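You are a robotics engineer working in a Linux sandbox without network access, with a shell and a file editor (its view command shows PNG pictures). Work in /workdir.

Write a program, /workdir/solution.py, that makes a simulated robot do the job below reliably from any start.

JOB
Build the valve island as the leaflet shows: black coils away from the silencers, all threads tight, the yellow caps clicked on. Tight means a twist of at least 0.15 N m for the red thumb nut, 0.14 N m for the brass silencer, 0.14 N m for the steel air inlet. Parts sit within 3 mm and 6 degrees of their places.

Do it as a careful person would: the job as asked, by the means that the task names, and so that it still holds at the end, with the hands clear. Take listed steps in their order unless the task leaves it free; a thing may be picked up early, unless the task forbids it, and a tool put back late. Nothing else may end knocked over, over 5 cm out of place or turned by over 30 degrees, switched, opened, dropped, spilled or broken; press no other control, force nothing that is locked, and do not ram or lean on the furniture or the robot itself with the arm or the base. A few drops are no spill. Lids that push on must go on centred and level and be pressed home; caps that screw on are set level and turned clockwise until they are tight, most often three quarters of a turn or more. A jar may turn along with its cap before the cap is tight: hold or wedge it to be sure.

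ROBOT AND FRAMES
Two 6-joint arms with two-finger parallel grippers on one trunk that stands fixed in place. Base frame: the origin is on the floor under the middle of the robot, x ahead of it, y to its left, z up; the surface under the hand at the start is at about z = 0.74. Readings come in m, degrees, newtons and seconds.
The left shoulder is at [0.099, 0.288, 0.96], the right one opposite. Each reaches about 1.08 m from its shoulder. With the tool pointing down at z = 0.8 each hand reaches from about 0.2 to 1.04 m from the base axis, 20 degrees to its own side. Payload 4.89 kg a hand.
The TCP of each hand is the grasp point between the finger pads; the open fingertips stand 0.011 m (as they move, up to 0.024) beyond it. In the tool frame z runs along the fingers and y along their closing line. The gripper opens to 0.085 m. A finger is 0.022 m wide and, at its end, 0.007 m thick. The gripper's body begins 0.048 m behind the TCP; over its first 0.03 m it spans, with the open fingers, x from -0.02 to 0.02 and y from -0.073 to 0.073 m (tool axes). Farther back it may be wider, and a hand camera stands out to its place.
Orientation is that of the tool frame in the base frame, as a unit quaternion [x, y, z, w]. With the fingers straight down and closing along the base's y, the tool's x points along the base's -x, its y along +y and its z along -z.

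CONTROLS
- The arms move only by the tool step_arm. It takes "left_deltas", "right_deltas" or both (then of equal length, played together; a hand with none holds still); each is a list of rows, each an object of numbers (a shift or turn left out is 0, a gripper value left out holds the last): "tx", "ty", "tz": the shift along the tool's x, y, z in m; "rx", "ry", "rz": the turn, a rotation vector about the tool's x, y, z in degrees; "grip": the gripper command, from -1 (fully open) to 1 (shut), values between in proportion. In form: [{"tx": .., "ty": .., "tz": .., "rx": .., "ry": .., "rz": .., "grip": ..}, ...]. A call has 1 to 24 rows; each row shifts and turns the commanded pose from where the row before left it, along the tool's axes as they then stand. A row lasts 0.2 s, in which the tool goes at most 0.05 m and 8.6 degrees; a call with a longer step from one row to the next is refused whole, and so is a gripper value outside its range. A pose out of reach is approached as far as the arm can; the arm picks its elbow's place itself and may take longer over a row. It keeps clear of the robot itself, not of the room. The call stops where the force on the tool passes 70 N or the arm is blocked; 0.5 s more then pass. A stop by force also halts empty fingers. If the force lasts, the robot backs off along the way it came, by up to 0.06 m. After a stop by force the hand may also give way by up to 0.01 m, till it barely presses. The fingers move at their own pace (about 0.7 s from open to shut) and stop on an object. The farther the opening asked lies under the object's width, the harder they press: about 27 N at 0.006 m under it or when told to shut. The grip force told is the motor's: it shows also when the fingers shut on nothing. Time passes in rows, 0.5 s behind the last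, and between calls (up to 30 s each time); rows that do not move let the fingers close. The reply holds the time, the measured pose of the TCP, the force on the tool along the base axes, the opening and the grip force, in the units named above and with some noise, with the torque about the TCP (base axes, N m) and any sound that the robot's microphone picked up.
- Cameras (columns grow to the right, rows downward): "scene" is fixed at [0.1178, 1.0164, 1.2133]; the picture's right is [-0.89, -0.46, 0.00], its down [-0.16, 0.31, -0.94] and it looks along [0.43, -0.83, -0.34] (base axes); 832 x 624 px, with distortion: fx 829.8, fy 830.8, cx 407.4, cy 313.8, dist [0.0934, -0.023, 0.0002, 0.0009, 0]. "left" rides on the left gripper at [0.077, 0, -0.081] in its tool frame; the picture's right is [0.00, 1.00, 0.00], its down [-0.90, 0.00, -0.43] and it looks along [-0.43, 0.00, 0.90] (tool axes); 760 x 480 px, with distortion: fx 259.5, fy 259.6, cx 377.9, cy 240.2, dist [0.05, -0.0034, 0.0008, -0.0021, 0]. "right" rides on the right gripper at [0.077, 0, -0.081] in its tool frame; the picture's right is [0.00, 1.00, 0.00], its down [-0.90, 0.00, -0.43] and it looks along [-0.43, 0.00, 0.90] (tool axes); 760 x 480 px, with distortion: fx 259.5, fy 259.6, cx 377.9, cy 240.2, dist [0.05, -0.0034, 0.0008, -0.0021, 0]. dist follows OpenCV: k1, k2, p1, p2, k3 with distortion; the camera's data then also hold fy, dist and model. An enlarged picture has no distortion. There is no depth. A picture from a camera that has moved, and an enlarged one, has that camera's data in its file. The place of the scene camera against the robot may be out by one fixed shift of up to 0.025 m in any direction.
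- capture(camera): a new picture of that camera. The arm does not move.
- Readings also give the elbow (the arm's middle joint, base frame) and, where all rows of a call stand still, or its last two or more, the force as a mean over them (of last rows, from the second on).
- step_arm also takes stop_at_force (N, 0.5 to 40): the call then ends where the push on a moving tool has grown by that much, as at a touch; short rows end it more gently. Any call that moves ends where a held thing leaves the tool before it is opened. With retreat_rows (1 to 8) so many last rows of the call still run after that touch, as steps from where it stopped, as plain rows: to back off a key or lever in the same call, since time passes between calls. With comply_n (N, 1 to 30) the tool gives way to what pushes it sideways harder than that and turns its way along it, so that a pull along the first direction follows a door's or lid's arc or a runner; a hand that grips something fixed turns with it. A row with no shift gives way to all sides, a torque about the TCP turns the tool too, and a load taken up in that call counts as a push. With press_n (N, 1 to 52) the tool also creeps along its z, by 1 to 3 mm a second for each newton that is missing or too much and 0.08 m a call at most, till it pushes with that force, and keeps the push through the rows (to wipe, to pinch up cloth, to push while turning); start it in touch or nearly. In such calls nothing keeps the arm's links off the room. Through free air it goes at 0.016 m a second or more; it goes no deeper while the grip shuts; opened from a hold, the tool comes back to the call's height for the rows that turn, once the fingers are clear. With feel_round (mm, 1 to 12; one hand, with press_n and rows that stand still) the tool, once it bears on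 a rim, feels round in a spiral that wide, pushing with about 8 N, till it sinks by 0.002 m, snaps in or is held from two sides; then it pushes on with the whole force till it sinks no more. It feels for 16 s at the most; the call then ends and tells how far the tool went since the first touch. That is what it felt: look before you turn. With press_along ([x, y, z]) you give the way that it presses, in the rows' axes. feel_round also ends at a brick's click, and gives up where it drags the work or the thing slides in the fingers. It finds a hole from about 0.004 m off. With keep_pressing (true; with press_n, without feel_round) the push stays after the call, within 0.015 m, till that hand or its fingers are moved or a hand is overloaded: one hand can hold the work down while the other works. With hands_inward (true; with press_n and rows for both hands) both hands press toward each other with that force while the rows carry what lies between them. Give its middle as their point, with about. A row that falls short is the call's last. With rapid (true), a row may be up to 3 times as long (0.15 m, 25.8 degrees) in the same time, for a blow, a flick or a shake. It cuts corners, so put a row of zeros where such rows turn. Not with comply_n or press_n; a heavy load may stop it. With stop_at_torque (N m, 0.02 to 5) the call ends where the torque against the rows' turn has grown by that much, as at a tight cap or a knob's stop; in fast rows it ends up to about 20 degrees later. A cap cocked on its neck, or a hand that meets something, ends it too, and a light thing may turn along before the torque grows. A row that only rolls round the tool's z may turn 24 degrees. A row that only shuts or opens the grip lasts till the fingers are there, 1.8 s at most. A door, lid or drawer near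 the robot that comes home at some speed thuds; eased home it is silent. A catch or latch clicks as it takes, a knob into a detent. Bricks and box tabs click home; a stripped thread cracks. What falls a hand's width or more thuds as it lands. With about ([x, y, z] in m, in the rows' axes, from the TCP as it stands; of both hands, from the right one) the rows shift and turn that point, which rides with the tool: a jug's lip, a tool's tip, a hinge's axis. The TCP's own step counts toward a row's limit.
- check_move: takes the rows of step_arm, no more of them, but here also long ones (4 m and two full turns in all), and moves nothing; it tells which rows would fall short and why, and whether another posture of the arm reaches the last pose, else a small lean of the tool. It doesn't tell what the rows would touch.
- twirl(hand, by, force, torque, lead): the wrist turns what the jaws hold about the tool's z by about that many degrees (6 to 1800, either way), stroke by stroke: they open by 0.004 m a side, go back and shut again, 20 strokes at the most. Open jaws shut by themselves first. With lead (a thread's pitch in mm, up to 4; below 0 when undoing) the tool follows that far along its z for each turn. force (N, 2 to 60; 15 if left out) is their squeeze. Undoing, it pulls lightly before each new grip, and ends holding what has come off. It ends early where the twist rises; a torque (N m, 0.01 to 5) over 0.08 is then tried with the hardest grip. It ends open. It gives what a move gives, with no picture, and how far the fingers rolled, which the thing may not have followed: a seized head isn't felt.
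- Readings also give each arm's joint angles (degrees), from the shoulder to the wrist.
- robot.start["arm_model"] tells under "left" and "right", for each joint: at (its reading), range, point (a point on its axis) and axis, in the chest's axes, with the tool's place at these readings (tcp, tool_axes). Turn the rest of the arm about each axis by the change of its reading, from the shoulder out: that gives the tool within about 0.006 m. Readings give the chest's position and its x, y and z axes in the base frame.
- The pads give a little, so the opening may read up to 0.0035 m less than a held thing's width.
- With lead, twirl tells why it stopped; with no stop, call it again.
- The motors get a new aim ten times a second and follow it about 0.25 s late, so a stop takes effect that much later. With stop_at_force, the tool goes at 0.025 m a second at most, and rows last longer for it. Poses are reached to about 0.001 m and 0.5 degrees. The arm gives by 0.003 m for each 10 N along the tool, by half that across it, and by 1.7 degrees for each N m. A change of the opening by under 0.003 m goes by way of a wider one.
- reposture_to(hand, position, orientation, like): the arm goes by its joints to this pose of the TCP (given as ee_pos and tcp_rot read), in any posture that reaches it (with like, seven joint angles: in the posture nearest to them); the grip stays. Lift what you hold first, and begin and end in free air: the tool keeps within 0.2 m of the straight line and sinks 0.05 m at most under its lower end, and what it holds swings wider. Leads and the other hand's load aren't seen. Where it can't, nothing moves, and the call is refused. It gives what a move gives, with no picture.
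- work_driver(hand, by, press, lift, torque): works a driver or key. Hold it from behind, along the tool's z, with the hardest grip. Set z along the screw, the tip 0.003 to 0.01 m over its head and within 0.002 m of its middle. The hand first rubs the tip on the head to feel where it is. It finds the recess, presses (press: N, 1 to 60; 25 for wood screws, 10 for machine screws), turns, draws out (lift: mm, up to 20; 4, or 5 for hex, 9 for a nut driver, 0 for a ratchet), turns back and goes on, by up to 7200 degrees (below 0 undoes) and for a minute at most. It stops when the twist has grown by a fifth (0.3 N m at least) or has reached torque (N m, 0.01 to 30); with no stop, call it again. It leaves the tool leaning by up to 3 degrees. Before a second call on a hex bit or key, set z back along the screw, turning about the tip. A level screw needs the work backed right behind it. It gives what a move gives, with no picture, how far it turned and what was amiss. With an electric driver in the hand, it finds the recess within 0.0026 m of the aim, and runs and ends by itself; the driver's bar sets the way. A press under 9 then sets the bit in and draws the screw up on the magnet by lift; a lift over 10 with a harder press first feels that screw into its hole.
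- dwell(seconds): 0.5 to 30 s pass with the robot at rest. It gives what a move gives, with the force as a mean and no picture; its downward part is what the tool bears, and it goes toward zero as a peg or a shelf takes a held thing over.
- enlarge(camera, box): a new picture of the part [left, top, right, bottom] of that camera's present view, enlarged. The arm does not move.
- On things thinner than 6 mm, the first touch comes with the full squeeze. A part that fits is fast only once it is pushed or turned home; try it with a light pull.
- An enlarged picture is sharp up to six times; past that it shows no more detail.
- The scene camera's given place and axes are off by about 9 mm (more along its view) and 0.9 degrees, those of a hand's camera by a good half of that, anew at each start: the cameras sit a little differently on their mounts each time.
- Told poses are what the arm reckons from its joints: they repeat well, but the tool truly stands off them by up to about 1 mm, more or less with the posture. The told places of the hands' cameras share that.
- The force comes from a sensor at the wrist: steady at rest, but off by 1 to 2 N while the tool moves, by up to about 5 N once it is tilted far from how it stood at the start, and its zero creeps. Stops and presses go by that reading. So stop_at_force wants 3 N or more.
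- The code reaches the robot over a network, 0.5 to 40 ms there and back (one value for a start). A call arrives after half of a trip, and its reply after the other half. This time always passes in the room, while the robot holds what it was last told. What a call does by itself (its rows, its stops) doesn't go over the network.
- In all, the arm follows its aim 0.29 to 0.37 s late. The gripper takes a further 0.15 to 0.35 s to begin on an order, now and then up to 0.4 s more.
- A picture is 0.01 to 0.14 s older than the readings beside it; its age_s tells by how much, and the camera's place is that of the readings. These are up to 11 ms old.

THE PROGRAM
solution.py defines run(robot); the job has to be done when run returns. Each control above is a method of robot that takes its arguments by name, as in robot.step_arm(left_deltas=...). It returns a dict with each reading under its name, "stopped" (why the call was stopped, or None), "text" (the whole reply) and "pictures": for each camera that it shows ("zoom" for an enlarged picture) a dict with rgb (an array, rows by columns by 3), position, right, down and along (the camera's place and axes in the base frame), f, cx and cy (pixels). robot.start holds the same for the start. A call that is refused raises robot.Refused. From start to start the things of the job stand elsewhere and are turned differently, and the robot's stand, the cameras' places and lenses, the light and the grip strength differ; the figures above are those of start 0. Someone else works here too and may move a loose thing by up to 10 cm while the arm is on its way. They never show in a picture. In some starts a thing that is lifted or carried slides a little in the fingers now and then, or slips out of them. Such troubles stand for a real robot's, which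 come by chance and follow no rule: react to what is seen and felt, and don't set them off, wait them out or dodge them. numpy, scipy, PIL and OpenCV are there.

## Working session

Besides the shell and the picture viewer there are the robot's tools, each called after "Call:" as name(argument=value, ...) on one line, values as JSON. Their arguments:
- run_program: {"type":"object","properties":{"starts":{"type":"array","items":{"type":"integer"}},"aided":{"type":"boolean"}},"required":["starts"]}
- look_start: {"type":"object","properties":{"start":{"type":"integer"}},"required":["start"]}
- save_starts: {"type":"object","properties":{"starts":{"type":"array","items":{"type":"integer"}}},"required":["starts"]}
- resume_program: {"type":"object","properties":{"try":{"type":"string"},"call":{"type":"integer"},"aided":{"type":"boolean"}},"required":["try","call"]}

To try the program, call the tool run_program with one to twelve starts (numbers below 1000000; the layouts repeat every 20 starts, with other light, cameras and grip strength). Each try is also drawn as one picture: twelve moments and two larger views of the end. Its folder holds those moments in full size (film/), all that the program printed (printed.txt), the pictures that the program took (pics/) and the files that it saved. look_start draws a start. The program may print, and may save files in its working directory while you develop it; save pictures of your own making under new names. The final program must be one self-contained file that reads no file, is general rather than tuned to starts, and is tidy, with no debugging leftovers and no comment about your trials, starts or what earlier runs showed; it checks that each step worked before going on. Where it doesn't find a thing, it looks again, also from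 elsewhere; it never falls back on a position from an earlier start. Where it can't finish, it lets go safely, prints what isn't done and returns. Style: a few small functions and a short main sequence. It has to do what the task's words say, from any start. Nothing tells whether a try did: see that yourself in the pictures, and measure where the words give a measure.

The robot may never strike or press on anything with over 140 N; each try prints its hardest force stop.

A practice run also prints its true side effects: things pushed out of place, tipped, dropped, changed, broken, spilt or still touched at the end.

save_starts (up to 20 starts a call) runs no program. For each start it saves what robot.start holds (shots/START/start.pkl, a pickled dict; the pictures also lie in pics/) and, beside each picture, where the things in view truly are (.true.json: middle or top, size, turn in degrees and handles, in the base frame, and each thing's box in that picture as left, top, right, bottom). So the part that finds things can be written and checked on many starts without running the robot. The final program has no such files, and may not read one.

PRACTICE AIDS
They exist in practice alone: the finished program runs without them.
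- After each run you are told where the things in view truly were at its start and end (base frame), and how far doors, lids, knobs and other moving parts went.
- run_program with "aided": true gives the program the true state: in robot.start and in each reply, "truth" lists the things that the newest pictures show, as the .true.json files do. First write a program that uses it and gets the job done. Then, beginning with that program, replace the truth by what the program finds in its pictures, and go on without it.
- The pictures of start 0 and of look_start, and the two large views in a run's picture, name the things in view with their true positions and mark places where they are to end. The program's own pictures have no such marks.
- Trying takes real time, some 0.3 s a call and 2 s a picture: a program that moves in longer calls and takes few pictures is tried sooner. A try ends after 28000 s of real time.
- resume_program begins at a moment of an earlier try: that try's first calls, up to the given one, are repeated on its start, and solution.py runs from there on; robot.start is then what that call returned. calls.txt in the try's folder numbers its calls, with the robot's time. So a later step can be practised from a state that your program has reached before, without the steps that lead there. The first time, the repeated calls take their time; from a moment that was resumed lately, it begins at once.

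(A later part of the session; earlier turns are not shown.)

```bash
cd /workdir && cat src/c_vision.py
```

```text
# ---------------------------------------------------------------- pictures

TABLE_BLUE = np.array([0.822, 1.0, 1.195])
FREE = np.array([0.02, 0.02, 0.01, 0.3, 0.3, 0.3])      # how far a fit may shift (m) and turn (rad) a thing
RESTING = np.array([0.02, 0.02, 0.002, 0.1, 0.1, 0.3])
FLAT = np.array([0.02, 0.02, 1e-5, 1e-5, 1e-5, 0.3])


def ramp(values, low, high):
    return np.clip((values - low) / (high - low), 0, 1)


def paint_match(rgb, paint):
    """From 0 to 1: how well white-balanced colours agree with a paint."""
    mean = rgb.mean(-1) + 4
    red, blue = (rgb[..., 0] - rgb[..., 1]) / mean, (rgb[..., 2] - rgb[..., 1]) / mean
    if paint == "red":
        return ramp(red + blue, 0.1, 0.3) * ramp(red, 0.1, 0.25)
    if paint == "blue":
        return ramp(0.524 * red + 0.476 * blue, 0.035, 0.075) * ramp(blue - red, 0.15, 0.3)
    if paint in ("green", "teal"):
        greener = ramp(blue / np.minimum(red, -0.01), 0.35, 0.55)
        return ramp(-red, 0.22, 0.36) * ramp(-blue, -0.1, 0) * (greener if paint == "green" else 1 - greener)
    if paint in ("yellow", "brass"):
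        browner = ramp(-red / np.minimum(blue, -0.01), 0.3, 0.5)
        warm = ramp(-blue, 0.15, 0.35) * ramp(red, -0.1, 0) * ramp(red + blue, 0.3, 0.1)
        return warm * (0.6 + 0.4 * (browner if paint == "brass" else 1 - browner))
    tint = ramp(abs(red + blue), 0.16, 0.08)
    if paint == "paper":
        return tint * ramp(red - blue, 0.02, 0.08)
    return tint * ramp(abs(blue - red), *((0.6, 0.45) if paint == "metal" else (0.25, 0.13)))


class View:
    """A picture with its pinhole camera; clear marks the pixels that are not covered by the gripper."""

    def __init__(self, rgb, clear, pose, focal, centre):
        self.rgb, self.clear, self.pose, self.focal, self.centre = rgb, clear, pose, focal, np.array(centre)

    @property
    def eye(self):
        return self.pose[:3, 3]

    def project(self, points):
        seen = (points - self.eye) @ self.pose[:3, :3]
        return seen[..., :2] / np.maximum(seen[..., 2:], 1e-3) * self.focal + self.centre

    def cast(self, pixels, height):
        """Where the rays of these pixels reach that height."""
        flat = (np.asarray(pixels, float) - self.centre) / self.focal
        rays = flat @ self.pose[:3, :2].T + self.pose[:3, 2]
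        return self.eye + rays * (height - self.eye[2]) / rays[..., 2:]

    def pixel_size(self, point):
        return (point - self.eye) @ self.pose[:3, 2] / self.focal

    def sample(self, image, points):
        pixels = self.project(points).astype(np.float32).reshape(len(points), -1, 2)
        return cv2.remap(image, pixels, None, cv2.INTER_LINEAR).reshape(points.shape[:-1] + image.shape[2:])

    def shows(self, points):
        return self.sample(self.clear, points) == 255

    def share(self, thing):
        """How much of the thing is in view."""
        return self.shows(carry(thing.pose, thing.kind.model.edges[::7, :3])).mean()

    def colours(self, points):
        return self.sample(self.rgb, points)

    def cover(self, mask, solids, pose, value, margin):
        """Draws the solids' silhouettes into the mask, wider by the margin (pixels)."""
        for solid in solids:
            outline = cv2.convexHull(self.project(carry(pose, solid.points)).clip(-9999, 9999).astype(np.int32))
            cv2.fillConvexPoly(mask, outline, value)
            cv2.polylines(mask, [outline], True, value, 2 * margin + 1)

    def outline(self, model, pose, most=900):
        """The model's outline; edges that fall on one line of the picture share their weight."""
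        points, across, length = model.outline(pose, self.eye, most)
        flat = self.project(points) * self.pixel_size(points.mean(0))
        ways = unit(self.project(points + across * MM) - self.project(points))
        gaps = flat[:, None] - flat
        close = np.exp(-((gaps * ways).sum(2) / (0.8 * MM)) ** 2 - (gaps ** 2).sum(2) / (5 * MM) ** 2)
        return points, across, length / (close @ length + 2 * MM)

    def edge_offsets(self, points, across, reach):
        """For each point, how far across lies the likeliest edge, and how plain it is (0 to 1)."""
        pixel = self.pixel_size(points.mean(0))
        steps = np.arange(-int(reach / pixel) - 3, int(reach / pixel) + 4) * pixel
        colours = self.colours(points[:, None] + across[:, None] * steps[:, None])
        slope = norm(colours[:, 2:] - colours[:, :-2], axis=2) / (colours.mean((1, 2))[:, None] + 30)
        before, here, after, steps = slope[:, :-2], slope[:, 1:-1], slope[:, 2:], steps[2:-2]
        plain = here ** 2 / (here ** 2 + 0.08 ** 2) * (here >= before) * (here > after)
        best = (plain * here ** 0.3 * np.exp(-(steps / max(reach, pixel)) ** 2)).argmax(1)
        before, here, after, plain = (a[np.arange(len(best)), best] for a in (before, here, after, plain))
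        between = 0.5 * (after - before) / np.maximum(2 * here - before - after, 1e-6)
        return steps[best] + between.clip(-0.5, 0.5) * pixel, plain


def refine(model, pose, views, freedom=FREE, reach=0.004, axes=np.eye(3)):
    """Moves the pose till the model's edges lie on those in the views. Freedom is along and about the axes."""
    moved = np.zeros(6)
    for reach in np.geomspace(reach, 0.0006, 8):
        middle, rows, offsets, weights = carry(pose, model.middle), [], [], []
        for view in views:
            points, across, length = model.outline(pose, view.eye, 3000)
            offset, plain = view.edge_offsets(points, across, reach)
            rows.append(np.hstack([across @ axes, np.cross(points - middle, across) @ axes]))
            offsets.append(offset)
            weights.append(plain * view.shows(points) * length / 0.01 / (view.pixel_size(middle) + reach / 4) ** 2)
        rows, offsets, weights, step = np.vstack(rows), np.hstack(offsets), np.hstack(weights), np.zeros(6)
        for _ in range(4):
            weighted = rows.T * weights / (1 + ((offsets - rows @ step) / (reach / 2)) ** 2) ** 2
            step = np.linalg.solve(weighted @ rows + np.diag(freedom ** -2), weighted @ offsets - moved / freedom ** 2)
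        moved += step
        pose = frame(middle + axes @ step[:3]) @ spin(axes @ step[3:]) @ frame(-middle) @ pose
    return pose


def agreement(model, pose, view):
    """From 0 to 1: how well edges and colours bear the pose out; and the share of the model that is in view."""
    points, across, length = view.outline(model, pose)
    shown = length * view.shows(points)
    if shown.sum() < 0.08 * length.sum():
        return 0.0, 0.0
    slack = max(0.7 * MM, view.pixel_size(points.mean(0)))
    offset, plain = view.edge_offsets(points, across, slack)
    edges = np.average(plain * np.exp(-0.5 * (offset / slack) ** 2), weights=shown)
    points, paints, facing = model.faces(pose, view.eye)
    colours, facing = view.colours(points), facing * view.shows(points)
    matches = [np.average(paint_match(colours[paints == p], p), weights=facing[paints == p]) for p in set(paints[facing > 0])]
    return edges * np.mean(matches or 0), shown.sum() / length.sum()


def score(model, pose, views, enough=0.7):
    """The mean agreement, marked down if less than enough of the model is in view."""
    values, shares = np.transpose([agreement(model, pose, view) for view in views])
    return values @ shares / max(shares.sum(), enough)


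class TopView(View):
    """Views redrawn as seen straight down from eye, true at one height; where they overlap, the first wins."""

    def __init__(self, views, eye, middle, half, pixel):
        size, focal = int(2 * half / pixel), (eye[2] - middle[2]) / pixel
        centre = size / 2 + (eye - middle)[:2] * (1, -1) / pixel
        super().__init__(np.zeros((size, size, 3), np.float32), np.zeros((size, size), np.uint8),
                         frame(eye, np.diag([1.0, -1.0, -1.0])), focal, centre)
        ground = self.cast(np.dstack(np.meshgrid(np.arange(size), np.arange(size))), middle[2])
        self.pixel, self.maps = pixel, {}
        source = np.zeros((size, size), np.uint8)
        for number, view in enumerate(views, 1):
            new = view.shows(ground) & (source == 0)
            smooth = cv2.GaussianBlur(view.rgb, (0, 0), 0.4 * pixel / view.pixel_size(middle).clip(0.1 * MM))
            self.rgb[new], source[new] = view.sample(smooth, ground)[new], number
        self.clear[(source > 0) & (cv2.morphologyEx(source, cv2.MORPH_GRADIENT, np.ones((3, 3))) == 0)] = 255

    def map(self, key):
        """For a paint, where it is; for a number, where edges cross that eighth of a half turn."""
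        if key not in self.maps:
            if isinstance(key, str):
                found = paint_match(self.rgb, key)
            else:
                c, s = np.float32([np.cos(key * np.pi / 8), np.sin(key * np.pi / 8)])
                dx, dy = cv2.Sobel(self.rgb, -1, 1, 0), cv2.Sobel(self.rgb, -1, 0, 1)
                slope = (norm(c * dx + s * dy, axis=2) - norm(c * dy - s * dx, axis=2)).clip(0)
                found = cv2.GaussianBlur(slope / (slope + 0.5 * self.rgb.mean(2) + 15) * (self.clear > 0), (0, 0), 0.9)
            self.maps[key] = found.astype(np.float32) * (self.clear > 0)
        return self.maps[key]

    def tally(self, keys, points, weights, reach):
        """The weighted mean of the points' maps, for every shift of the points by up to reach pixels."""
        total = np.zeros((2 * reach + 1, 2 * reach + 1), np.float32)
        corners = self.project(points).round().astype(int).clip(reach, len(self.clear) - reach - 1) - reach
        for key, (u, v), weight in zip(keys, corners, np.float32(weights / weights.sum())):
            total += weight * self.map(key)[v:v + len(total), u:u + len(total)]
        return total

    def best_shift(self, model, pose, reach):
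        """The pose slid by up to reach to where it agrees best, and a measure of that."""
        reach = int(reach / self.pixel)
        points, across, length = self.outline(model, pose, 130 if model.radius < 0.1 else 500)
        ways = self.project(points + across * MM) - self.project(points)
        eighths = np.round(np.arctan2(ways[:, 1], ways[:, 0]) / np.pi * 8).astype(int) % 8
        total = self.tally(eighths.tolist(), points, length, reach)
        points, paints, facing = model.faces(pose, self.eye, 50 if model.radius < 0.1 else 200)
        share = {paint: facing[paints == paint].sum() for paint in set(paints)}
        total *= self.tally(paints.tolist(), points, facing / [share[paint] for paint in paints], reach) ** 2
        v, u = np.unravel_index(total.argmax(), total.shape)
        return total[v, u], shift((u - reach) * self.pixel, (reach - v) * self.pixel) @ pose


def guess(kind, rest, spot, reach, top, yaws=(-180, 180)):
    """The pose near the spot in which a thing that lies this way agrees best with the top view, with a measure."""
    span = kind.repeat if tilt(rest) % 180 < 1 else 360
    turns = np.arange(yaws[0], min(yaws[1], yaws[0] + span + 0.1), np.degrees(3.5 * top.pixel / kind.model.radius))
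    return max((top.best_shift(kind.model, frame(spot) @ turn(z=yaw) @ kind.resting(rest), reach) for yaw in turns),
               key=lambda found: found[0])


def search(kind, spot, reach, views, yaws=(-180, 180)):
    """The best match for a big flat thing that stands on the table within reach of the spot."""
    level = spot + UP * kind.solids[0].points[:, 2].max()
    eye = spot + 30 * UP if len(views) > 1 else views[0].eye
    top = TopView(views, eye, level, reach + kind.model.radius * 1.2 + 0.01, 2 * MM)
    return fitted(Thing(kind, guess(kind, np.eye(4), spot, reach, top, yaws)[1]), views, FLAT, 0.008)


def identify(kind, spot, views, floor):
    """The best match near the spot for a part of this kind, in any way that it may rest on the floor there."""
    pixel, reach = np.clip(kind.model.radius / 30, MM, 2 * MM), kind.model.radius * 0.6 + 0.015
    views, spot = nearest_first(views, spot)[:3], np.r_[spot[:2], floor.under(spot[None])]
    level = spot + UP * kind.solids[0].points[:, 2].max()
    top = TopView(views, views[0].eye, level, reach + kind.model.radius * 1.2 + 0.02, pixel)
    guesses = [guess(kind, rest, spot, reach, top) for rest in (np.eye(4), *kind.rests)]
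    poses = [pose for measure, pose in guesses if measure >= 0.6 * max(found[0] for found in guesses)]
    for pose in poses[:]:
        settled = floor.settled(kind.model, pose)
        if apart(settled, pose) > 0.002:
            poses.append(top.best_shift(kind.model, settled, 0.012)[1])
    return max((fitted(Thing(kind, pose), views, RESTING, 4 * pixel) for pose in poses), key=likelihood)


def nearest_first(views, spot):
    """The views in the order of how well they show the spot and what is round it."""
    ring = spot + np.array(list(product((-0.04, 0, 0.04), (-0.04, 0, 0.04), (0.0, 0.03))))
    return sorted(views, key=lambda view: norm(view.eye - spot) - view.shows(ring).mean())


def likelihood(thing):
    """Things seldom stand on their heads."""
    return thing.score * (0.75 if tilt(thing.pose) > 135 else 1)


def fitted(thing, views, freedom, reach=0.004, axes=np.eye(3)):
    views = [view for view in views if view.share(thing) > 0.2] or views
    pose = refine(thing.kind.model, thing.pose, views, freedom, reach, axes)
    if not thing.kind.repeat:       # of a round thing's equal poses, the one with a level y
        pose = frame(pose[:3, 3]) @ turn(z=heading(pose[:, 2])) @ turn(y=tilt(pose))
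    return Thing(thing.kind, pose, score(thing.kind.model, pose, views))


def blobs(view, paint, free):
    """The middle pixels of the patches in this paint, largest first."""
    pixel = (view.eye[2] - TABLE) / view.focal
    match, least = paint_match(view.rgb, paint), 0.008 if paint in ("grey", "pale") else 0.002
    if paint == "pale":
        light, side = cv2.GaussianBlur(view.rgb[..., 1], (0, 0), 1.5), int(0.04 / pixel)
        match *= cv2.morphologyEx(light, cv2.MORPH_TOPHAT, np.ones((side, side))) > 0.12 * light
    patches = cv2.morphologyEx((match > 0.45) * free, cv2.MORPH_OPEN, np.ones((int(least / pixel) + 1,) * 2))
    _, _, stats, middles = cv2.connectedComponentsWithStats(patches)
    areas = stats[1:, cv2.CC_STAT_AREA] * pixel ** 2
    return [middles[i + 1] for i in np.argsort(-areas) if areas[i] > 5e-5 + 4 * least ** 2]
```

```bash
cd /workdir && cat src/d_hand.py src/e_bench.py
```

```text
# ---------------------------------------------------------------- an arm

class Setback(Exception):
    """A step did not work out."""


def camera_pose(picture):
    axes = np.column_stack([picture["right"], picture["down"], picture["along"]])
    return frame(picture["position"], Rotation.from_matrix(axes).as_matrix())


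def white_balance(rgb):
    """The gains that give the table, the bluest large surface in view, its known tint."""
    colours = cv2.blur(rgb, (5, 5))[::4, ::4].reshape(-1, 3) + 1.0
    colours = colours[colours.sum(1) > 120]
    blueness = colours[:, 2] / colours[:, 0]
    table = colours[blueness > np.percentile(blueness, 65)]
    return np.float32(TABLE_BLUE / np.median(table / table[:, 1:2], 0))


def row(step):
    values = [*step[:3, 3], *Rotation.from_matrix(step[:3, :3]).as_rotvec(degrees=True)]
    return dict(zip(("tx", "ty", "tz", "rx", "ry", "rz"), map(float, values)))


class Hand:
    """One arm with its gripper and its camera."""

    def __init__(self, robot, side):
        self.robot, self.side, self.reading = robot, side, robot.start
        self.outward = 1 if side == "left" else -1
        self.base = np.add(robot.start["chest position"], robot.start["arm_model"][side]["point"][0])
        self.lens = robot.start["pictures"][side]
        self.gains, self.size = white_balance(self.lens["rgb"]), np.array(self.lens["rgb"].shape[1::-1])
        self.mount = self.told_mount = inv(self.pose) @ camera_pose(self.lens)
        self.load = None            # the thing in the jaws, with its pose in the tool frame

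    @property
    def pose(self):
        return frame(self.told("ee_pos"), Rotation.from_quat(self.told("tcp_rot")).as_matrix())

    @property
    def cloud(self):
        """Points on the hand and on its load, in the tool frame."""
        points = hand_cloud(round(self.told("opening") / MM))
        return np.vstack([points, self.load.cloud]) if self.load else points

    def told(self, name):
        return self.reading[f"{self.side}_{name}"]

    def holds(self):
        return self.load and self.told("opening") > 0.008 and "left the tool" not in (self.reading["stopped"] or "")

    def wrist(self, pose):
        """Whether the arm can take this pose, and the angle of its last joint there."""
        along = pose[:3, 2]
        centre = pose[:3, 3] - 0.2425 * along - self.base
        azimuth = np.arctan2(centre[1], centre[0]) + self.outward * np.arcsin(0.134 / max(norm(centre[:2]), 0.2))
        across = np.array([-np.sin(azimuth), np.cos(azimuth), 0])
        link = unit(np.cross(along, across))
        joint = centre - 0.1 * link
        roll = np.degrees(np.arctan2(link @ pose[:3, 1], -link @ pose[:3, 0]))
        stretch = norm(joint - across * (joint @ across))
        return (0.22 < stretch < 0.815 and abs(along @ across) < 0.87 and abs(roll) < 168
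                and joint[2] + self.base[2] > TABLE + 0.16 and pose[1, 3] * self.outward > -0.25), roll

    def reaches(self, pose):
        return self.wrist(pose)[0]

    def drawn_in(self, pose):
        """The pose, moved towards the shoulder till the arm reaches it."""
        inward = unit((self.base - pose[:3, 3]) * (1, 1, 0))
        poses = [frame(inward * step) @ pose for step in np.arange(0, 0.2, 0.005)]
        return next(filter(self.reaches, poses), pose)

    def path(self, start, goal, stride=0.045):
        """Poses along a straight line, turning the way that the last joint has room for."""
        lean = Rotation.from_matrix(swing(start[:3, 2], goal[:3, 2])[:3, :3]).as_rotvec()
        twist = heading((inv(spin(lean) @ start) @ goal)[:, 0])
        twist += 360 * round((self.wrist(goal)[1] - self.wrist(start)[1] - twist) / 360)
        count = int(max(apart(start, goal) / stride, np.hypot(twist, np.degrees(norm(lean))) / 8)) + 1
        return [frame(start[:3, 3] + (goal - start)[:3, 3] * t, (spin(lean * t) @ start @ turn(z=twist * t))[:3, :3])
                for t in np.linspace(0, 1, count + 1)]

    def play(self, rows, **options):
        """Runs the rows; tells why they were stopped, if they were."""
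        for first in range(0, len(rows), 24):
            self.reading = self.robot.step_arm(**{f"{self.side}_deltas": rows[first:first + 24]}, **options)
            if self.load and not self.holds():
                raise Setback(f"the {self.load.kind.name} slipped out of the {self.side} hand")
            if self.reading["stopped"]:
                break
        return self.reading["stopped"]

    def move(self, goal, stride=0.045, settle=0, **options):
        poses = self.path(self.pose, goal, stride)
        return self.play([row(inv(a) @ b) for a, b in zip(poses, poses[1:])] + [{}] * settle, **options)

    def go(self, goal, settle=0):
        """Moves through free air."""
        stopped = self.move(goal, settle=settle)
        if stopped or apart(self.pose, goal) > 0.008:
            raise Setback(f"the {self.side} arm fell short: {stopped}")

    def home_in(self, goal):
        """Goes there, and then takes out the play of the joints by halves."""
        self.go(goal)
        for _ in range(4):
            if norm((goal - self.pose)[:2, 3]) > 0.00035:
                self.play([{name: value / 2 for name, value in row(inv(self.pose) @ goal).items()}])

    def travel(self, goal, heights):
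        """Goes up, across and down, by the lowest way that is clear, and comes to rest."""
        start, cloud = self.pose, self.cloud
        for rise, by_robot in product(np.arange(0, 0.25, 0.025), (False, True)):
            height = max(start[2, 3], goal[2, 3]) + rise
            stops = [self.drawn_in(shift(z=height - end[2, 3]) @ end) for end in (start, goal)]
            stops[1:1] = [shift(min(0.55 - stop[0, 3], 0)) @ stop for stop in stops] * by_robot
            poses = [pose for a, b in zip(stops, stops[1:]) for pose in self.path(a, b, 0.02)]
            if all(self.reaches(pose) and heights.clear(carry(pose, cloud), 15, 0.015) for pose in poses):
                for stop in stops:
                    if apart(stop, self.pose) > 0.004 and apart(stop, goal) > 0.004 or angle_between(stop, self.pose) > 2:
                        self.go(stop)
                return self.go(goal, settle=2)
        raise Setback(f"no clear way for the {self.side} arm")

    def jaws(self, opening_mm):
        self.load = None
        self.play([{"grip": 1 - 2 * min(opening_mm / WIDE_OPEN, 1)}])

    def look(self, points=None, box=(188, 50, 568, 290)):
        """An enlarged picture of the points, or else of the box."""
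        if points is not None:
            lens = View(None, None, self.pose @ self.mount, self.lens["f"], (self.lens["cx"], self.lens["cy"]))
            pixels = lens.project(points)
            box = [*(pixels.min(0) - 20).clip(0, self.size - 80), *(pixels.max(0) + 20).clip(80, self.size)]
        picture = self.robot.enlarge(camera=self.side, box=[int(edge) for edge in box])["pictures"]["zoom"]
        tool = frame(self.told("ee_pos"), (camera_pose(picture) @ inv(self.told_mount))[:3, :3])
        view = View(cv2.GaussianBlur(picture["rgb"] * self.gains, (0, 0), 0.8),
                    np.full(picture["rgb"].shape[:2], 255, np.uint8),
                    tool @ self.mount, picture["f"], (picture["cx"], picture["cy"]))
        view.tool = tool
        view.cover(view.clear, fingers(round(self.told("opening") / MM)).solids, tool, 0, int(view.focal / 100) + 1)
        return view


# ---------------------------------------------------------------- what is on the table

PLAIN = 0.35                    # the least score at which a thing counts as seen


class Bench:
    """What is known of the table: the fixtures, the island as far as it is built, and the loose parts."""

    def __init__(self, manifold):
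        self.island, self.fixtures, self.sighted = manifold, [], []
        self.mounted = []           # with their poses on the island

    def lacking(self, kind):
        """How many parts of this kind are still to be mounted."""
        return sum(part.kind is kind for part in JOB[len(self.mounted):])

    @property
    def loose(self):
        """Of the things sighted, the likeliest, as many as there can be."""
        ranked = sorted(self.sighted, key=likelihood, reverse=True)
        return [thing for number, thing in enumerate(ranked)
                if sum(other.kind is thing.kind for other in ranked[:number]) < self.lacking(thing.kind)]

    def floor(self):
        return Heights([*self.fixtures, self.island])

    def heights(self, without=None):
        return Heights([thing for thing in (*self.fixtures, self.island, *self.loose) if thing is not without])

    def find_fixtures(self, views):
        for kind, marks, spot in FIXTURES:
            found = search(Kind(kind.name, marks, kind.paint), np.array(spot), 0.2, nearest_first(views, spot), (-12, 13))
            self.fixtures.append(Thing(kind, found.pose, found.score))

    def unexplained(self, view, paint, known):
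        """The pixels where a part in this paint could be that is not known yet."""
        free, mats = view.clear.copy(), self.fixtures[:2]
        floors = {"grey": [], "pale": mats}.get(paint, [*mats, self.island])
        for thing in (*self.fixtures[0 if paint in ("grey", "pale") else 2:], self.island, *known):
            margin = (0.015 if thing.kind is LEAFLET else 0.004) / max(view.pixel_size(thing.pose[:3, 3]), 0.2 * MM)
            view.cover(free, thing.kind.solids[thing in floors:], thing.pose, 0, int(margin))
        return free

    def update(self, views):
        """Finds afresh the loose parts that the views show, and gives them."""
        shown = [thing for thing in self.sighted if max(view.share(thing) for view in views) > 0.8]
        unseen = self.sighted = [thing for thing in self.sighted if thing not in shown]
        floor, doubtful = self.floor(), set(unseen) - set(self.loose)
        table_middle = np.mean([mat.middle[1] for mat in self.fixtures[:2]])
        for (paint, kinds), view in product(TELLTALES.items(), views):
            kinds = [kind for kind in kinds if self.lacking(kind)]
            for pixel in blobs(view, paint, self.unexplained(view, paint, set(self.sighted) - doubtful)) if kinds else ():
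                spot = view.cast(pixel, TABLE + 0.018)
                if abs(spot[1] - table_middle) < 0.58 and 0.25 < spot[0] < 1.15:
                    self.admit(max((identify(kind, spot, views, floor) for kind in kinds), key=likelihood))
        for thing in shown:
            self.admit(fitted(thing, nearest_first(views, thing.middle)[:3], RESTING))
            if self.lacking(thing.kind) and not any(other.contains(thing.middle) and other.score > 0.6 for other in self.sighted):
                self.admit(identify(thing.kind, thing.middle, views, floor))
        return [thing for thing in self.loose if thing not in unseen]

    def admit(self, new):
        """Of things that claim one spot, the likeliest is kept."""
        rivals = [thing for thing in self.sighted if thing.contains(new.middle) or new.contains(thing.middle)]
        if new.score > PLAIN and all(likelihood(new) > likelihood(thing) for thing in rivals):
            self.sighted = [thing for thing in self.sighted if thing not in rivals] + [new]

    def refit_island(self, view, screens=()):
        model = Model(self.island.kind.solids, screens)
        pose = refine(model, self.island.pose, [view], FLAT, 0.003)
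        self.island = Thing(self.island.kind, pose, score(model, pose, [view], 0.1))

    def refit_part(self, part, view, freedom, screens=()):
        """A part on the island as the view shows it, with its pose on the island."""
        model = Model(part.solids, [*self.island.kind.solids, *screens])
        pose = refine(model, self.island.pose, [view], freedom, 0.002)
        return Thing(part.kind, inv(self.island.pose) @ pose @ part.pose, score(model, pose, [view], 0.3))

    def add(self, part):
        self.mounted.append(part)
        self.island = Thing(Kind("island", self.island.kind.solids + part.solids, "metal"), self.island.pose)
```

```bash
cd /workdir && cat src/f_survey.py src/g_grips.py; cat vv.py cpl.py t9.py dev.py
```

```text
# ---------------------------------------------------------------- looking round

def facing(position, yaw=0.0, pitch=0.0):
    """A tool pose with the fingers down; at yaw 0 the camera is on the robot's side."""
    return frame(position) @ turn(z=yaw) @ DOWN @ turn(y=pitch)


def rise(hand):
    """Up to where nothing on the table is in the way."""
    if hand.pose[2, 3] < 1.0:
        hand.go(hand.drawn_in(shift(z=1.02 - hand.pose[2, 3]) @ hand.pose))


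def park(hand):
    aside = facing((0.42, 0.6 * hand.outward, 1.06))
    if apart(hand.pose, aside) > 0.02:
        rise(hand)
        hand.go(aside)


def overview(hand, offset=0.0):
    """Pictures of this hand's half of the table, from well above everything on it."""
    views = []
    for x, y in ((0.42, 0.5), (0.6, 0.5), (0.78, 0.5), (0.76, 0.17), (0.6, 0.17), (0.42, 0.17)):
        hand.move(hand.drawn_in(facing((x - offset, (y - offset) * hand.outward, 1.08))), settle=2)
        views.append(hand.look())
    park(hand)
    return views


def sight(view, island, reach):
    """The island as this view alone has it, however the camera may sit on its mount."""
    yaw, loosely = heading(island.pose[:, 0]), FREE * (1, 1, 2, 0.07, 0.07, 1)
    spread = 4 if reach < 0.05 else 40
    found = search(island.kind, np.r_[island.middle[:2], TABLE], reach, [view], (yaw - spread, yaw + spread + 1))
    return max((fitted(Thing(island.kind, frame(unit(view.eye - found.middle) * nearer) @ found.pose), [view], loosely, 0.006)
                for nearer in (-0.012, 0, 0.012)), key=lambda thing: thing.score)


def calibrate(hand, pose, wide_views):
    """Finds how the camera really sits on the hand, from views of the manifold's ports; gives the manifold's pose."""
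    ports, sightings = np.array([port.middle for port in PORTS.solids]), []
    above = carry(pose, (0, -0.015, 0.16))
    straight = heading(above - hand.base)
    for turned, pitch, aside in ((0, 0, 0), (-90, 0, 0), (-155, -20, 0), (0, 0, 0.08), (90, 0, 0), (0, 22, 0)):
        tool = facing(above, straight + turned, pitch) @ shift(np.sin(np.radians(pitch)) * 0.15, aside)
        hand.go(hand.drawn_in(tool), settle=2)
        view = hand.look(carry(pose, MANIFOLD.solids[0].points))
        seen = sight(view, Thing(MANIFOLD, pose), 0.03)
        if seen.score > 0.55:
            exact = refine(PORTS, seen.pose, [view], FREE * (1, 1, 1, 0.02, 0.02, 1), 0.001)
            sightings.append((view, carry(inv(view.pose) @ exact, ports)))
    if len(sightings) < 4:
        raise Setback("the manifold is not where it seemed to be")

    def unpack(x):
        return hand.told_mount @ frame(x[:3]) @ spin(x[3:6]), pose @ frame(x[6:9]) @ spin((0, 0, x[9]))

    def misfit(x):
        mount, manifold = unpack(x)
        pairs = [(carry(inv(view.tool @ mount) @ manifold, ports), seen) for view, seen in sightings]
        errors = [(a[:, :2] * b[:, 2:] / a[:, 2:] - b[:, :2]).ravel() / 0.0002 for a, b in pairs]
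        return np.concatenate([*errors, x[3:6] / 0.01, (manifold[2:3, 3] - TABLE) / 0.0002])

    result = least_squares(misfit, np.zeros(10), loss="soft_l1", x_scale=0.01)
    hand.mount, pose = unpack(result.x)
    for view in wide_views:
        view.pose = view.tool @ hand.mount
    return pose


def find_island(hand, island):
    """The island near where it is thought to be, from a view that shows all of it."""
    above = np.r_[island.middle[:2], 1.06] - (0.03, 0, 0)
    rise(hand)
    hand.go(hand.drawn_in(facing(above, heading(above - hand.base))), settle=2)
    found = sight(hand.look(box=(140, 0, 620, 300)), island, 0.12)
    return Thing(island.kind, frame(np.r_[found.pose[:2, 3], TABLE]) @ turn(z=heading(found.pose[:, 0])), found.score)


def survey(hands):
    """Looks the table over and calibrates the cameras on the manifold."""
    for hand in hands:
        park(hand)
    views = {hand: overview(hand) for hand in hands}
    spots = {hand: np.array([0.65, 0.1 * hand.outward, TABLE]) for hand in hands}
    bench = Bench(max((search(MANIFOLD, spot, 0.25, nearest_first(views[hand], spot)) for hand, spot in spots.items()),
                      key=lambda thing: thing.score))
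    for hand in hands:
        bench.island = Thing(MANIFOLD, calibrate(hand, find_island(hand, bench.island).pose, views[hand]))
        park(hand)
    views = sum(views.values(), [])
    bench.find_fixtures(views)
    bench.update(views)
    return bench


# ---------------------------------------------------------------- choosing a grip

@dataclass
class Plan:
    """How a hand takes a thing and where it brings it."""
    hand: Hand
    thing: Thing
    grip: np.ndarray            # the tool's pose in the thing's frame
    width: int                  # of the thing between the jaws, in mm
    opening: int                # of the jaws on their way down, in mm
    goal: np.ndarray = None     # the thing's pose at the end
    final: bool = True          # the goal is its place on the island, not a free spot on the way


def straight_grips(kind):
    """Grips along the thing's own z, or nearly so for the sake of reach, each with its width and its rank."""
    ranks = list(dict.fromkeys(hold[1:] for hold in kind.holds))
    for (yaw, width, y, z), side, slant in product(kind.holds, (90, 270), (0, 4, -4)):
        tips = shift(0, y * MM, (z + abs(slant) / 4) * MM) @ turn(z=yaw + side) @ DOWN @ turn(y=slant)
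        yield tips @ shift(z=-fingertip(width * MM)), width, ranks.index((width, y, z)) + 3 * abs(slant)


def slanting_grips(thing):
    """Grips that slant about a level line between the jaws, each with its width; the firmest first."""
    kind, grips = thing.kind, []
    for (yaw, width), side in product(dict.fromkeys(hold[:2] for hold in kind.holds), (90, 270)):
        core = shift(z=kind.core * MM) @ turn(z=yaw + side) @ DOWN
        for slant, depth, aside in product(range(-145, 146, 10), (8, 5, 2), (0, 3, -3, 6, -6)):
            grip = core @ turn(y=slant) @ shift(aside * MM, 0, depth * MM - fingertip(width * MM))
            tool = thing.pose @ grip
            if abs(tool[2, 1]) < 0.25 and tilt(tool) > 120:
                grips.append((-tilt(tool) / 15 - depth + abs(aside) / 4 + 20 * abs(tool[2, 1]), grip, width))
    return [entry[1:] for entry in sorted(grips, key=lambda entry: entry[0])]


def backed(tool, distance):
    """The tool pose raised without a shift along the line between the jaws."""
    return frame(unit(UP - tool[2, 1] * tool[:3, 1]) * distance) @ tool


def has_room(hand, tool, openings, heights, margin):
    return (hand.reaches(tool) and hand.reaches(backed(tool, 0.04))
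            and all(heights.clear(carry(tool, hand_cloud(opening)), margin) for opening in openings))


def way_in(hand, tool, width, heights):
    """The opening with which the jaws get round a thing there, and how tight that is; None if they do not."""
    for tight, (spare, margin) in enumerate(((14, 8), (12, 4), (8, 2), (5, 1))):
        opening = min(width + spare, WIDE_OPEN)
        if has_room(hand, tool, (width, opening), heights, margin):
            return opening, tight
    return None, None


def goal_for(plan, place, step, heights):
    """The place, turned about its z by that multiple of step which suits the arm best; None if there is no room."""
    goals = sorted((place @ turn(z=yaw) for yaw in range(0, 360, step)),
                   key=lambda goal: abs(plan.hand.wrist(goal @ plan.grip)[1]))
    return next((goal for goal in goals
                 if has_room(plan.hand, goal @ plan.grip, (plan.width, plan.width + 6), heights, 2)), None)


def direct_plan(hands, things, place, bench):
    """The best way to take one of the things straight to the place."""
    plans, floor = [], bench.floor()
    for thing in things:
        heights = bench.heights(without=thing)
        for hand, (grip, width, rank) in product(hands, straight_grips(thing.kind)):
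            tool = thing.pose @ grip
            opening, tight = way_in(hand, tool, width, heights) if tilt(tool) > 150 else (None, None)
            if opening:
                cost = rank + 1.5 * tight + abs(hand.wrist(tool)[1]) / 120 + 2 * apart(tool, hand.pose) - tilt(tool) / 10
                plans.append((cost, Plan(hand, thing, grip, width, opening)))
    for _, plan in sorted(plans, key=lambda entry: entry[0]):
        plan.goal = goal_for(plan, place, plan.thing.kind.repeat or 15, floor)
        if plan.goal is not None:
            return plan


def free_spot(hand, kind, grip, width, rest, heights, near):
    """A pose on the bare table, within easy reach, where the hand can set the thing down lying that way."""
    spots = np.array(list(product(np.arange(0.42, 0.72, 0.02), np.arange(-0.4, 0.41, 0.02), [TABLE])))
    spots = spots[heights.under(spots, 55) < TABLE + MM]
    for spot, yaw in product(spots[np.argsort(norm(spots - (0.55, near, TABLE), axis=1))][:100:10], range(0, 360, 30)):
        goal = frame(spot) @ turn(z=yaw) @ kind.resting(rest)
        if (has_room(hand, shift(z=MM) @ goal @ grip, (width, min(width + 14, WIDE_OPEN)), heights, 8)
                and heights.clear(carry(shift(z=MM) @ goal, kind.model.cloud), 15)):
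            return goal


def staging_plan(hands, things, place, bench):
    """A way to set one of the things on a free spot: upright if that can be, else lying handier than it does."""
    for tipped, thing in product((0, 90, -90), things):
        heights, kind = bench.heights(without=thing), thing.kind
        for (grip, width), hand in product(slanting_grips(thing), hands):
            rest = spin(grip[:3, 1] * np.radians(tipped))
            lying = kind.resting(rest)
            if (tilt(rest @ grip) > 120 and carry(lying, kind.model.points)[:, 2].max() < 0.04
                    and carry(lying @ grip, hand_cloud(width))[:, 2].min() > -MM):
                opening, _ = way_in(hand, thing.pose @ grip, width, heights)
                goal = opening and free_spot(hand, kind, grip, width, rest, heights, place[1, 3])
                if goal is not None:
                    return Plan(hand, thing, grip, width, opening, goal, final=False)


def best_plan(hands, things, place, bench):
    return direct_plan(hands, things, place, bench) or staging_plan(hands, things, place, bench)
from dev import *
from core import *
import sys
K = {k.name: k for k in [MANIFOLD, *(f[0] for f in FIXTURES), *(p.kind for p in JOB)]}
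def things(d): return [Thing(K[n],p,s) for n,p,s in d]
def bench_of(d):
    b=Bench(Thing(MANIFOLD,d['island'] if 'island' in d else d['manifold'][0][1])); b.fixtures,b.sighted=things(d['fixtures']),things(d['sighted'])
    for t in things(d['mounted']): b.add(t)
    return b
def RUN(a): return tuple(map(int,a.split('_'))) if '_' in a else int(a)
if __name__=='__main__':
    ims=[]; plain='-p' in sys.argv; A=[a for a in sys.argv[1:] if a!='-p']
    for n in A[1:]:
        v=lv(RUN(A[0]),int(n)); d=v.d; items=[]
        if d['bench'] and not plain:
            b=bench_of(d['bench']); items=[(t.kind.model,t.pose) for t in [b.island]+b.loose if v.share(t)>0.05]
        if d['load'] and not plain: items.append((K[d['load'][0]].model,v.tool@d['load'][1]))
        im=overlay(v,items,size=200); cv2.putText(im,n,(2,14),0,0.5,(255,255,255)); ims.append(im)
    show(ims,2 if len(ims)<=4 else 3)
from vv import *
def cp(run,n):
    d=pickle.load(open(f'{rd(run)}/cp{n}.pkl','rb')); hands=[]
    for h in d['hands']:
        hand=Hand.__new__(Hand); vars(hand).update(h); hand.load=h['load'] and Thing(K[h['load'][0]],h['load'][1]); hands.append(hand)
    return hands,bench_of(d['bench'])
def listing(ts): print(' | '.join(f'{t.kind.name} {(t.middle * 1e3).round(1)} t{tilt(t.pose):.0f} {t.score:.2f}' for t in ts))
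from cpl import *
Z=np.array([1e-5,1e-5,0.01,1e-5,1e-5,1e-5])
ims=[]
for run,ns,k in (((17,1),range(88,93),14),((17,15),range(85,90),14),((17,18),range(90,95),14),((17,5),range(96,99),14),((17,5),range(102,107),15)):
    o=''
    for n in ns:
        v=lv(run,n); b=bench_of(v.d['bench']); part=JOB[k]
        b.refit_island(v,part.solids)
        f=max((b.refit_part(Thing(NUT,shift(z=z)@part.pose),v,Z*[50,50,1,1,1,1]) for z in (-.002,0,.002,.004,.006)),key=lambda t:t.score)
        o+=f' v{n} {((f.pose-part.pose)[:3,3]*1e3).round(1)} {f.score:.2f} tool {v.tool[2,3]*1e3-740-75-(fingertip(0.024)*1e3):.1f};'
        if run[1] in (1,5): ims.append(overlay(v,[(NUT.model,b.island.pose@f.pose)],carry(b.island.pose,f.middle),0.025,300))
    print(run,o)
show(ims,5)
import pickle, glob, json, numpy as np, cv2
from scipy.spatial.transform import Rotation as Rot
np.set_printoptions(precision=4, suppress=True, linewidth=170)
RUNS={int(d.split('start')[1]):d for d in glob.glob('/workdir/runs/00[67]_start*')}
def load(s,name): return pickle.load(open(f'{RUNS[s]}/{name}.pkl','rb'))
def truth(s):
    T={}
    for c in ['scene','right','left']:
        for t in json.load(open(f'/workdir/shots/{s%20}/pics/000_{c}.true.json'))['things']:
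            T[(t['name'],tuple(t['centre']))]=t
    return list(T.values())
def grid(ims,cols):
    H=max(i.shape[0] for i in ims);W=max(i.shape[1] for i in ims)
    ims=[np.pad(i,((0,H-i.shape[0]+2),(0,W-i.shape[1]+2),(0,0))) for i in ims]
    while len(ims)%cols: ims.append(np.zeros_like(ims[0]))
    return np.vstack([np.hstack(ims[i:i+cols]) for i in range(0,len(ims),cols)])
def show(ims,cols,name='t'): cv2.imwrite(f'/workdir/view/{name}.png',grid([np.clip(i,0,255).astype(np.uint8) for i in ims],cols)[:,:,::-1])

def overlay(view, items, centre=None, half=None, size=300):
    """items: (model,pose); crop around centre"""
    im=np.clip(view.rgb,0,255).astype(np.uint8); k=1; o=np.zeros(2)
    if centre is not None:
        c=view.project(np.array(centre)); h=half/view.pixel_size(np.array(centre)); k=size/(2*h); o=c-h
        im=cv2.warpAffine(im,np.array([[k,0,-k*o[0]],[0,k,-k*o[1]]]),(size,size),flags=cv2.INTER_CUBIC)
    im=np.ascontiguousarray(im)
    for m,T in items:
        P,_,_=m.outline(T,view.eye,3000)
        for (u,v),s in zip((view.project(P)-o)*k,view.shows(P)):
            if 0<=u<im.shape[1]-1 and 0<=v<im.shape[0]-1: im[int(round(v)):int(round(v))+1+(size>250),int(round(u)):int(round(u))+1+(size>250)]=(0,255,0) if s else (255,0,255)
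    return im

def overviews(s,sides=('left','right')):
    from t1 import mk
    cal=pickle.load(open('/workdir/calibs.pkl','rb')); out=[]
    for side in sides:
        for i in range(4):
            v=mk(load(s,f'o_{side}{i}')); v.pose=v.told@cal[s,side][0]; out.append(v)
    return out,cal[s,'left'][1]

def lv(run,n,mount=None):
    from core import View
    d=pickle.load(open(f'{rd(run)}/v{n:03d}.pkl','rb'))
    v=View(cv2.imdecode(d['jpg'],1).astype(np.float32),cv2.imdecode(d['clear'],0),d['pose'] if mount is None else d['tool']@mount,d['focal'],d['centre']); v.tool=d['tool']; v.d=d
    return v
def rd(run):
    if isinstance(run,tuple): return f'/workdir/runs/{run[0]:03d}_start{run[1]}'
    return glob.glob(f'/workdir/runs/{run:03d}_start*')[0]
```

```bash
cd /workdir && cut -c1-190 runs/017_start1/notes.txt | sed 's/The tool.*//' | head -150
```

```text
== cp60 t=109 cpu=38 v26 step 0 silencer
take left v27 [777.86 103.69 754.99] t0 s0.82 w24/38 slant 0 
aim v28 load 0.65 [ 0.38  0.02 -0.32] pitch 0.8 island 0.77 [0.   0.86] 0.02
left [-0.06  0.04  4.77]
    82 twirl 0.7979 fingers rolled: 720.0 strokes: 6
    83 twirl 0.7972 fingers rolled: 341.0 strokes: 5 stopped: the twist at the wrist rose to the torque asked for
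confirm 0.8 0.87 [-0.04  0.68  0.  ] 0.7713273031368363
== cp86 t=253 cpu=40 v30 step 1 air inlet
take left v31 [ 607.1  -112.17  761.02] t0 s0.81 w24/38 slant 0 
aim v32 load 0.70 [-0.16 -0.02  0.24] pitch 0.4 island 0.78 [-0.23  0.13] -0.20
left [ 0.61 -0.26  3.46]
    106 twirl 0.7963 fingers rolled: 720.0 strokes: 6
    107 twirl 0.7953 fingers rolled: 351.0 strokes: 5 stopped: the twist at the wrist rose to the torque asked for
confirm 0.78 0.7 [-0.07  0.33 -0.  ] 0.8937801939748349
== cp110 t=372 cpu=44 v34 step 2 silencer
take left v35 [677.1  -68.33 762.49] t1 s0.85 w24/38 slant 0 
aim v36 load 0.60 [-2.93  0.    3.7 ] pitch -6.7 island 0.68 [-0.1  -0.17] -0.01
!! Setback: the silencer has slid too far in the jaws.
take left v38 [456.69  80.84 755.04] t0 s0.77 w24/38 slant 0 
aim v39 load 0.69 [ 0.49  0.02 -0.06] pitch -0.3 island 0.68 [-0.09 -0.2 ] -0.00
left [0.3  0.51 4.75]
    158 twirl 0.798 fingers rolled: 720.0 strokes: 6
    159 twirl 0.7964 fingers rolled: 341.0 strokes: 5 stopped: the twist at the wrist rose to the torque asked for
confirm 0.8 0.85 [-0.11  0.78  0.  ] 2.044302420201029
== cp162 t=528 cpu=49 v41 step 3 gasket
take left v42 [615.52 369.72 758.05] t1 s0.84 w20/28 slant 0 
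aim v43 load 0.87 [ 0.22 -0.1  -0.77] pitch -0.0 island 0.45 [0.51 0.17] 0.14
left [ 0.49 -0.43  1.33]
confirm 0.89 0.9 [0.36 0.26 0.  ] 0.13246317843169458
== cp185 t=562 cpu=53 v45 step 4 gasket
take left v46 [615.15 319.75 758.86] t0 s0.86 w20/28 slant 0 
aim v47 load 0.90 [-0.07 -0.05 -0.51] pitch -0.1 island 0.90 [-0.2   0.07] -0.02
left [0.1  0.07 0.69]
confirm 0.91 0.91 [-0.2 -0.2 -0. ] 0.163851631791099
== cp211 t=598 cpu=57 v49 step 5 gasket
take left v50 [615.18 419.68 758.64] t0 s0.84 w20/28 slant 0 
aim v51 load 0.89 [-0.03 -0.   -0.32] pitch -0.0 island 0.77 [-0.32  0.04] 0.03
left [0.45 0.01 0.69]
confirm 0.88 0.89 [0.02 0.2  0.  ] 0.1028502769747112
== cp233 t=631 cpu=61 v53 step 6 gasket
take left v54 [615.44 469.8  758.53] t0 s0.86 w20/28 slant 0 
aim v55 load 0.91 [ 0.32 -0.   -0.38] pitch -0.5 island 0.92 [-0.    0.01] 0.00
left [ 0.27 -0.04 -0.07]
confirm 0.69 0.91 [-0.29  0.47  0.  ] 0.11949816683054611
== cp255 t=666 cpu=66 v57 step 7 gasket
take left v58 [615.44 519.95 758.27] t1 s0.86 w20/28 slant 0 
aim v59 load 0.88 [ 0.4   0.04 -1.05] pitch -0.8 island 0.89 [0.19 0.09] -0.02
left [-0.05 -0.17  1.39]
confirm 0.9 0.9 [ 0.12 -0.22 -0.  ] 0.19483729204236766
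== cp280 t=703 cpu=70 v61 step 8 blue valve
take left v62 [847.55 530.67 758.98] t1 s0.76 w72/85 slant 0 
aim v63 load 0.77 [ 0.5   0.07 -0.18] pitch -0.4 island 0.86 [0.29 0.29] -0.04
left [ 0.23  0.36 -0.09]
confirm 0.87 0.84 [0.08 0.27 0.  ] 0.3554738143566653
== cp301 t=737 cpu=72 v65 step 9 red valve
take left v66 [762.55 232.53 759.01] t1 s0.72 w72/85 slant 0 
aim v67 load 0.72 [-0.02 -0.16  0.47] pitch -1.5 island 0.73 [-0.11 -0.31] 0.11
left [ 0.11  0.62 -0.41]
confirm 0.75 0.83 [-0.5  0.2  0. ] 0.1664220984365301
== cp326 t=774 cpu=76 v69 step 10 blanking block
take left v70 [671.14 621.81 753.84] t1 s0.76 w72/85 slant 0 
aim v71 load 0.56 [ 0.71  0.   -0.38] pitch -0.7 island 0.85 [-0.    0.39] -0.06
left [ 0.13 -0.38  0.12]
confirm 0.84 0.87 [ 0.28 -0.03  0.  ] 0.11315137303949821
== cp354 t=816 cpu=80 v73 step 11 blue valve
take left v74 [577.5  621.84 758.91] t1 s0.69 w72/85 slant 0 
aim v75 load 0.78 [ 0.21  0.08 -0.16] pitch -0.4 island 0.82 [0.05 0.16] -0.04
left [0.28 0.28 0.22]
confirm 0.81 0.85 [0.04 0.54 0.  ] 0.06255266712547643
== cp375 t=846 cpu=82 v77 step 12 red valve
take left v78 [769.49 437.91 766.56] t1 s0.76 w72/85 slant 0 
aim v79 load 0.86 [ 0.61 -0.23 -0.1 ] pitch -2.3 island 0.82 [-0.17 -0.15] 0.09
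left [ 0.18 -0.02 -0.5 ]
confirm 0.83 0.88 [-0.18 -0.16  0.  ] 0.4641552700061134
== cp402 t=885 cpu=83 v81 step 13 clamp bar
take right v82 [ 846.97 -245.38  744.57] t0 s0.92 w14/22 slant 0 
aim v83 load 0.74 [-0.28 -0.03 -0.17] pitch -0.5 island 0.54 [-0.43 -0.2 ] -0.06
left [-0.17  0.14 -0.87]
confirm 0.63 0.82 [ 1.02  0.02 -0.  ] 0.1592236176804666
== cp428 t=927 cpu=85 v85 step 14 thumb nut
take right v86 [529.8  -37.85 746.27] t1 s0.92 w24/38 slant 0 
aim v87 load 0.89 [ 0.04 -0.02  0.11] pitch -0.7 island 0.81 [-0.16  0.13] 0.11
left [ 0.07 -0.12  5.71]
    447 twirl 0.8468 fingers rolled: 720.0 strokes: 6
    449 twirl 0.8446 fingers rolled: 720.0 strokes: 6
    451 twirl 0.8437 fingers rolled: 720.0 strokes: 6
    453 twirl 0.8433 fingers rolled: 385.0 strokes: 8 stopped: the twist at the wrist rose to the torque asked for
confirm 0.62 0.87 [-0.29 -0.65 -0.  ] 3.5846563984118625
== cp457 t=1183 cpu=87 v93 step 15 thumb nut
take right v94 [ 657.97 -306.99  745.33] t1 s0.91 w24/38 slant 0 
aim v95 load 0.85 [ 0.05 -0.   -0.04] pitch -0.3 island 0.68 [-0.58 -0.26] -0.03
left [ 0.16 -0.29 12.85]
    480 twirl 0.8601 fingers rolled: 720.0 strokes: 6
    482 twirl 0.8667 fingers rolled: 690.0 strokes: 5 stopped: the grip shut on nothing
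confirm 0.6 0.22 [-1.72 -0.91  0.  ] 0.005884128561380919
!! Setback: the thumb nut does not sit in its place.
take right v100 [606.04  31.95 834.16] t19 s0.88 w24/38 slant 0 
aim v101 load 0.82 [-0.39 -0.03 -0.01] pitch 1.3 island 0.67 [-0.05  0.27] -0.05
left [ 0.25  0.62 12.53]
    508 twirl 0.8572 fingers rolled: 720.0 strokes: 6
    510 twirl 0.8601 fingers rolled: 720.0 strokes: 6
    512 twirl 0.8616 fingers rolled: 720.0 strokes: 6
    514 twirl 0.8645 fingers rolled: 0.0 strokes: 0 stopped: the jaws are shut, and hold nothing
confirm 0.6 0.26 [-1.33  0.85 -0.  ] 0.5226828613730371
!! Setback: the thumb nut does not sit in its place.
take right v108 [610.62  30.31 834.21] t5 s0.93 w24/38 slant 0 
aim v109 load 0.85 [-0.3  -0.03  0.18] pitch -1.7 island 0.67 [0.17 0.44] 0.03
left [ 0.01 -0.06 13.45]
    540 twirl 0.8596 fingers rolled: 720.0 strokes: 6
    542 twirl 0.8664 fingers rolled: 690.0 strokes: 5 stopped: the grip shut on nothing
confirm 0.56 0.01 [-0.82  0.91 -0.  ] 0.3127087542203744
!! Setback: the thumb nut does not sit in its place.
take right v114 [585.25  31.59 772.34] t1 s0.78 w24/32 slant 4 
aim v115 load 0.67 [-1.81  0.01  3.99] pitch 0.6 island 0.63 [ 0.16 -0.45] -0.02
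left [-0.14  0.32  9.59]
    565 twirl 0.8564 fingers rolled: 720.0 strokes: 6
    567 twirl 0.8589 fingers rolled: 720.0 strokes: 6
    569 twirl 0.8614 fingers rolled: 720.0 strokes: 6
    571 twirl 0.8596 fingers rolled: 510.0 strokes: 4 stopped: the grip shut on nothing
confirm 0.58 0.0 [-1.15  0.24  0.  ] 0.4271601577055172
!! Setback: the thumb nut does not sit in its place.
take right v122 [756.34  25.24 745.64] t1 s0.67 w24/38 slant 0 
aim v123 load 0.68 [-0.27  0.01  0.32] pitch -3.1 island 0.67 [-0.22 -0.05] -0.07
left [ 0.97  0.55 14.24]
    599 twirl 0.855 fingers rolled: 690.0 strokes: 5 stopped: the grip shut on nothing
confirm 0.59 0.01 [-1.03 -0.85 -0.  ] 0.1110059226236831
!! Setback: the thumb nut does not sit in its place.
!! Setback: no grip on the thumb nut leaves room for the hand.
take left v129 [667.03  36.18 773.65] t36 s0.47 w24/32 slant 35 STAGE
!! Setback: the jaws missed the thumb nut.
take right v131 [666.64  39.68 778.67] t88 s0.82 w24/29 slant 55 STAGE
!! Not done: thumb nut.
!! Not done: signal cap.
!! Not done: signal cap.
!! Not done: signal cap.
!! Not done: signal cap.
END
```

```bash
cd /workdir && ls view | head -50; ls runs; ls runs/017_start1 | head -30; du -sh runs; df -h /workdir | tail -1
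```

```text
found0.pkl
found10.pkl
found11.pkl
found12.pkl
found13.pkl
found14.pkl
found16.pkl
found17.pkl
found2.pkl
found3.pkl
found4.pkl
found5.pkl
found6.pkl
found7.pkl
found8.pkl
found9.pkl
leaf.png
m0.png
m1.png
m2.png
m3.png
m4.png
t.png
t2.png
ta.png
tb.png
002_start1
003_start1
004_start1
005_start1
006_start0
006_start11
006_start4
006_start5
007_start10
007_start12
007_start13
007_start14
007_start16
007_start17
007_start2
007_start3
007_start6
007_start7
007_start8
007_start9
008_start7
009_start5
010_start5
011_start5
012_start5
013_start5
014_start5
015_start5
016_start5
017_start1
017_start15
017_start18
017_start5
calls.txt
cp110.pkl
cp162.pkl
cp185.pkl
cp211.pkl
cp233.pkl
cp255.pkl
cp280.pkl
cp301.pkl
cp326.pkl
cp354.pkl
cp375.pkl
cp402.pkl
cp428.pkl
cp457.pkl
cp60.pkl
cp86.pkl
film
film.png
log.txt
notes.txt
pics
printed.txt
solution.py
v000.pkl
v001.pkl
v002.pkl
v003.pkl
v004.pkl
v005.pkl
1.2G	runs
/dev/vda        252G  2.7G   79G   4% /
```

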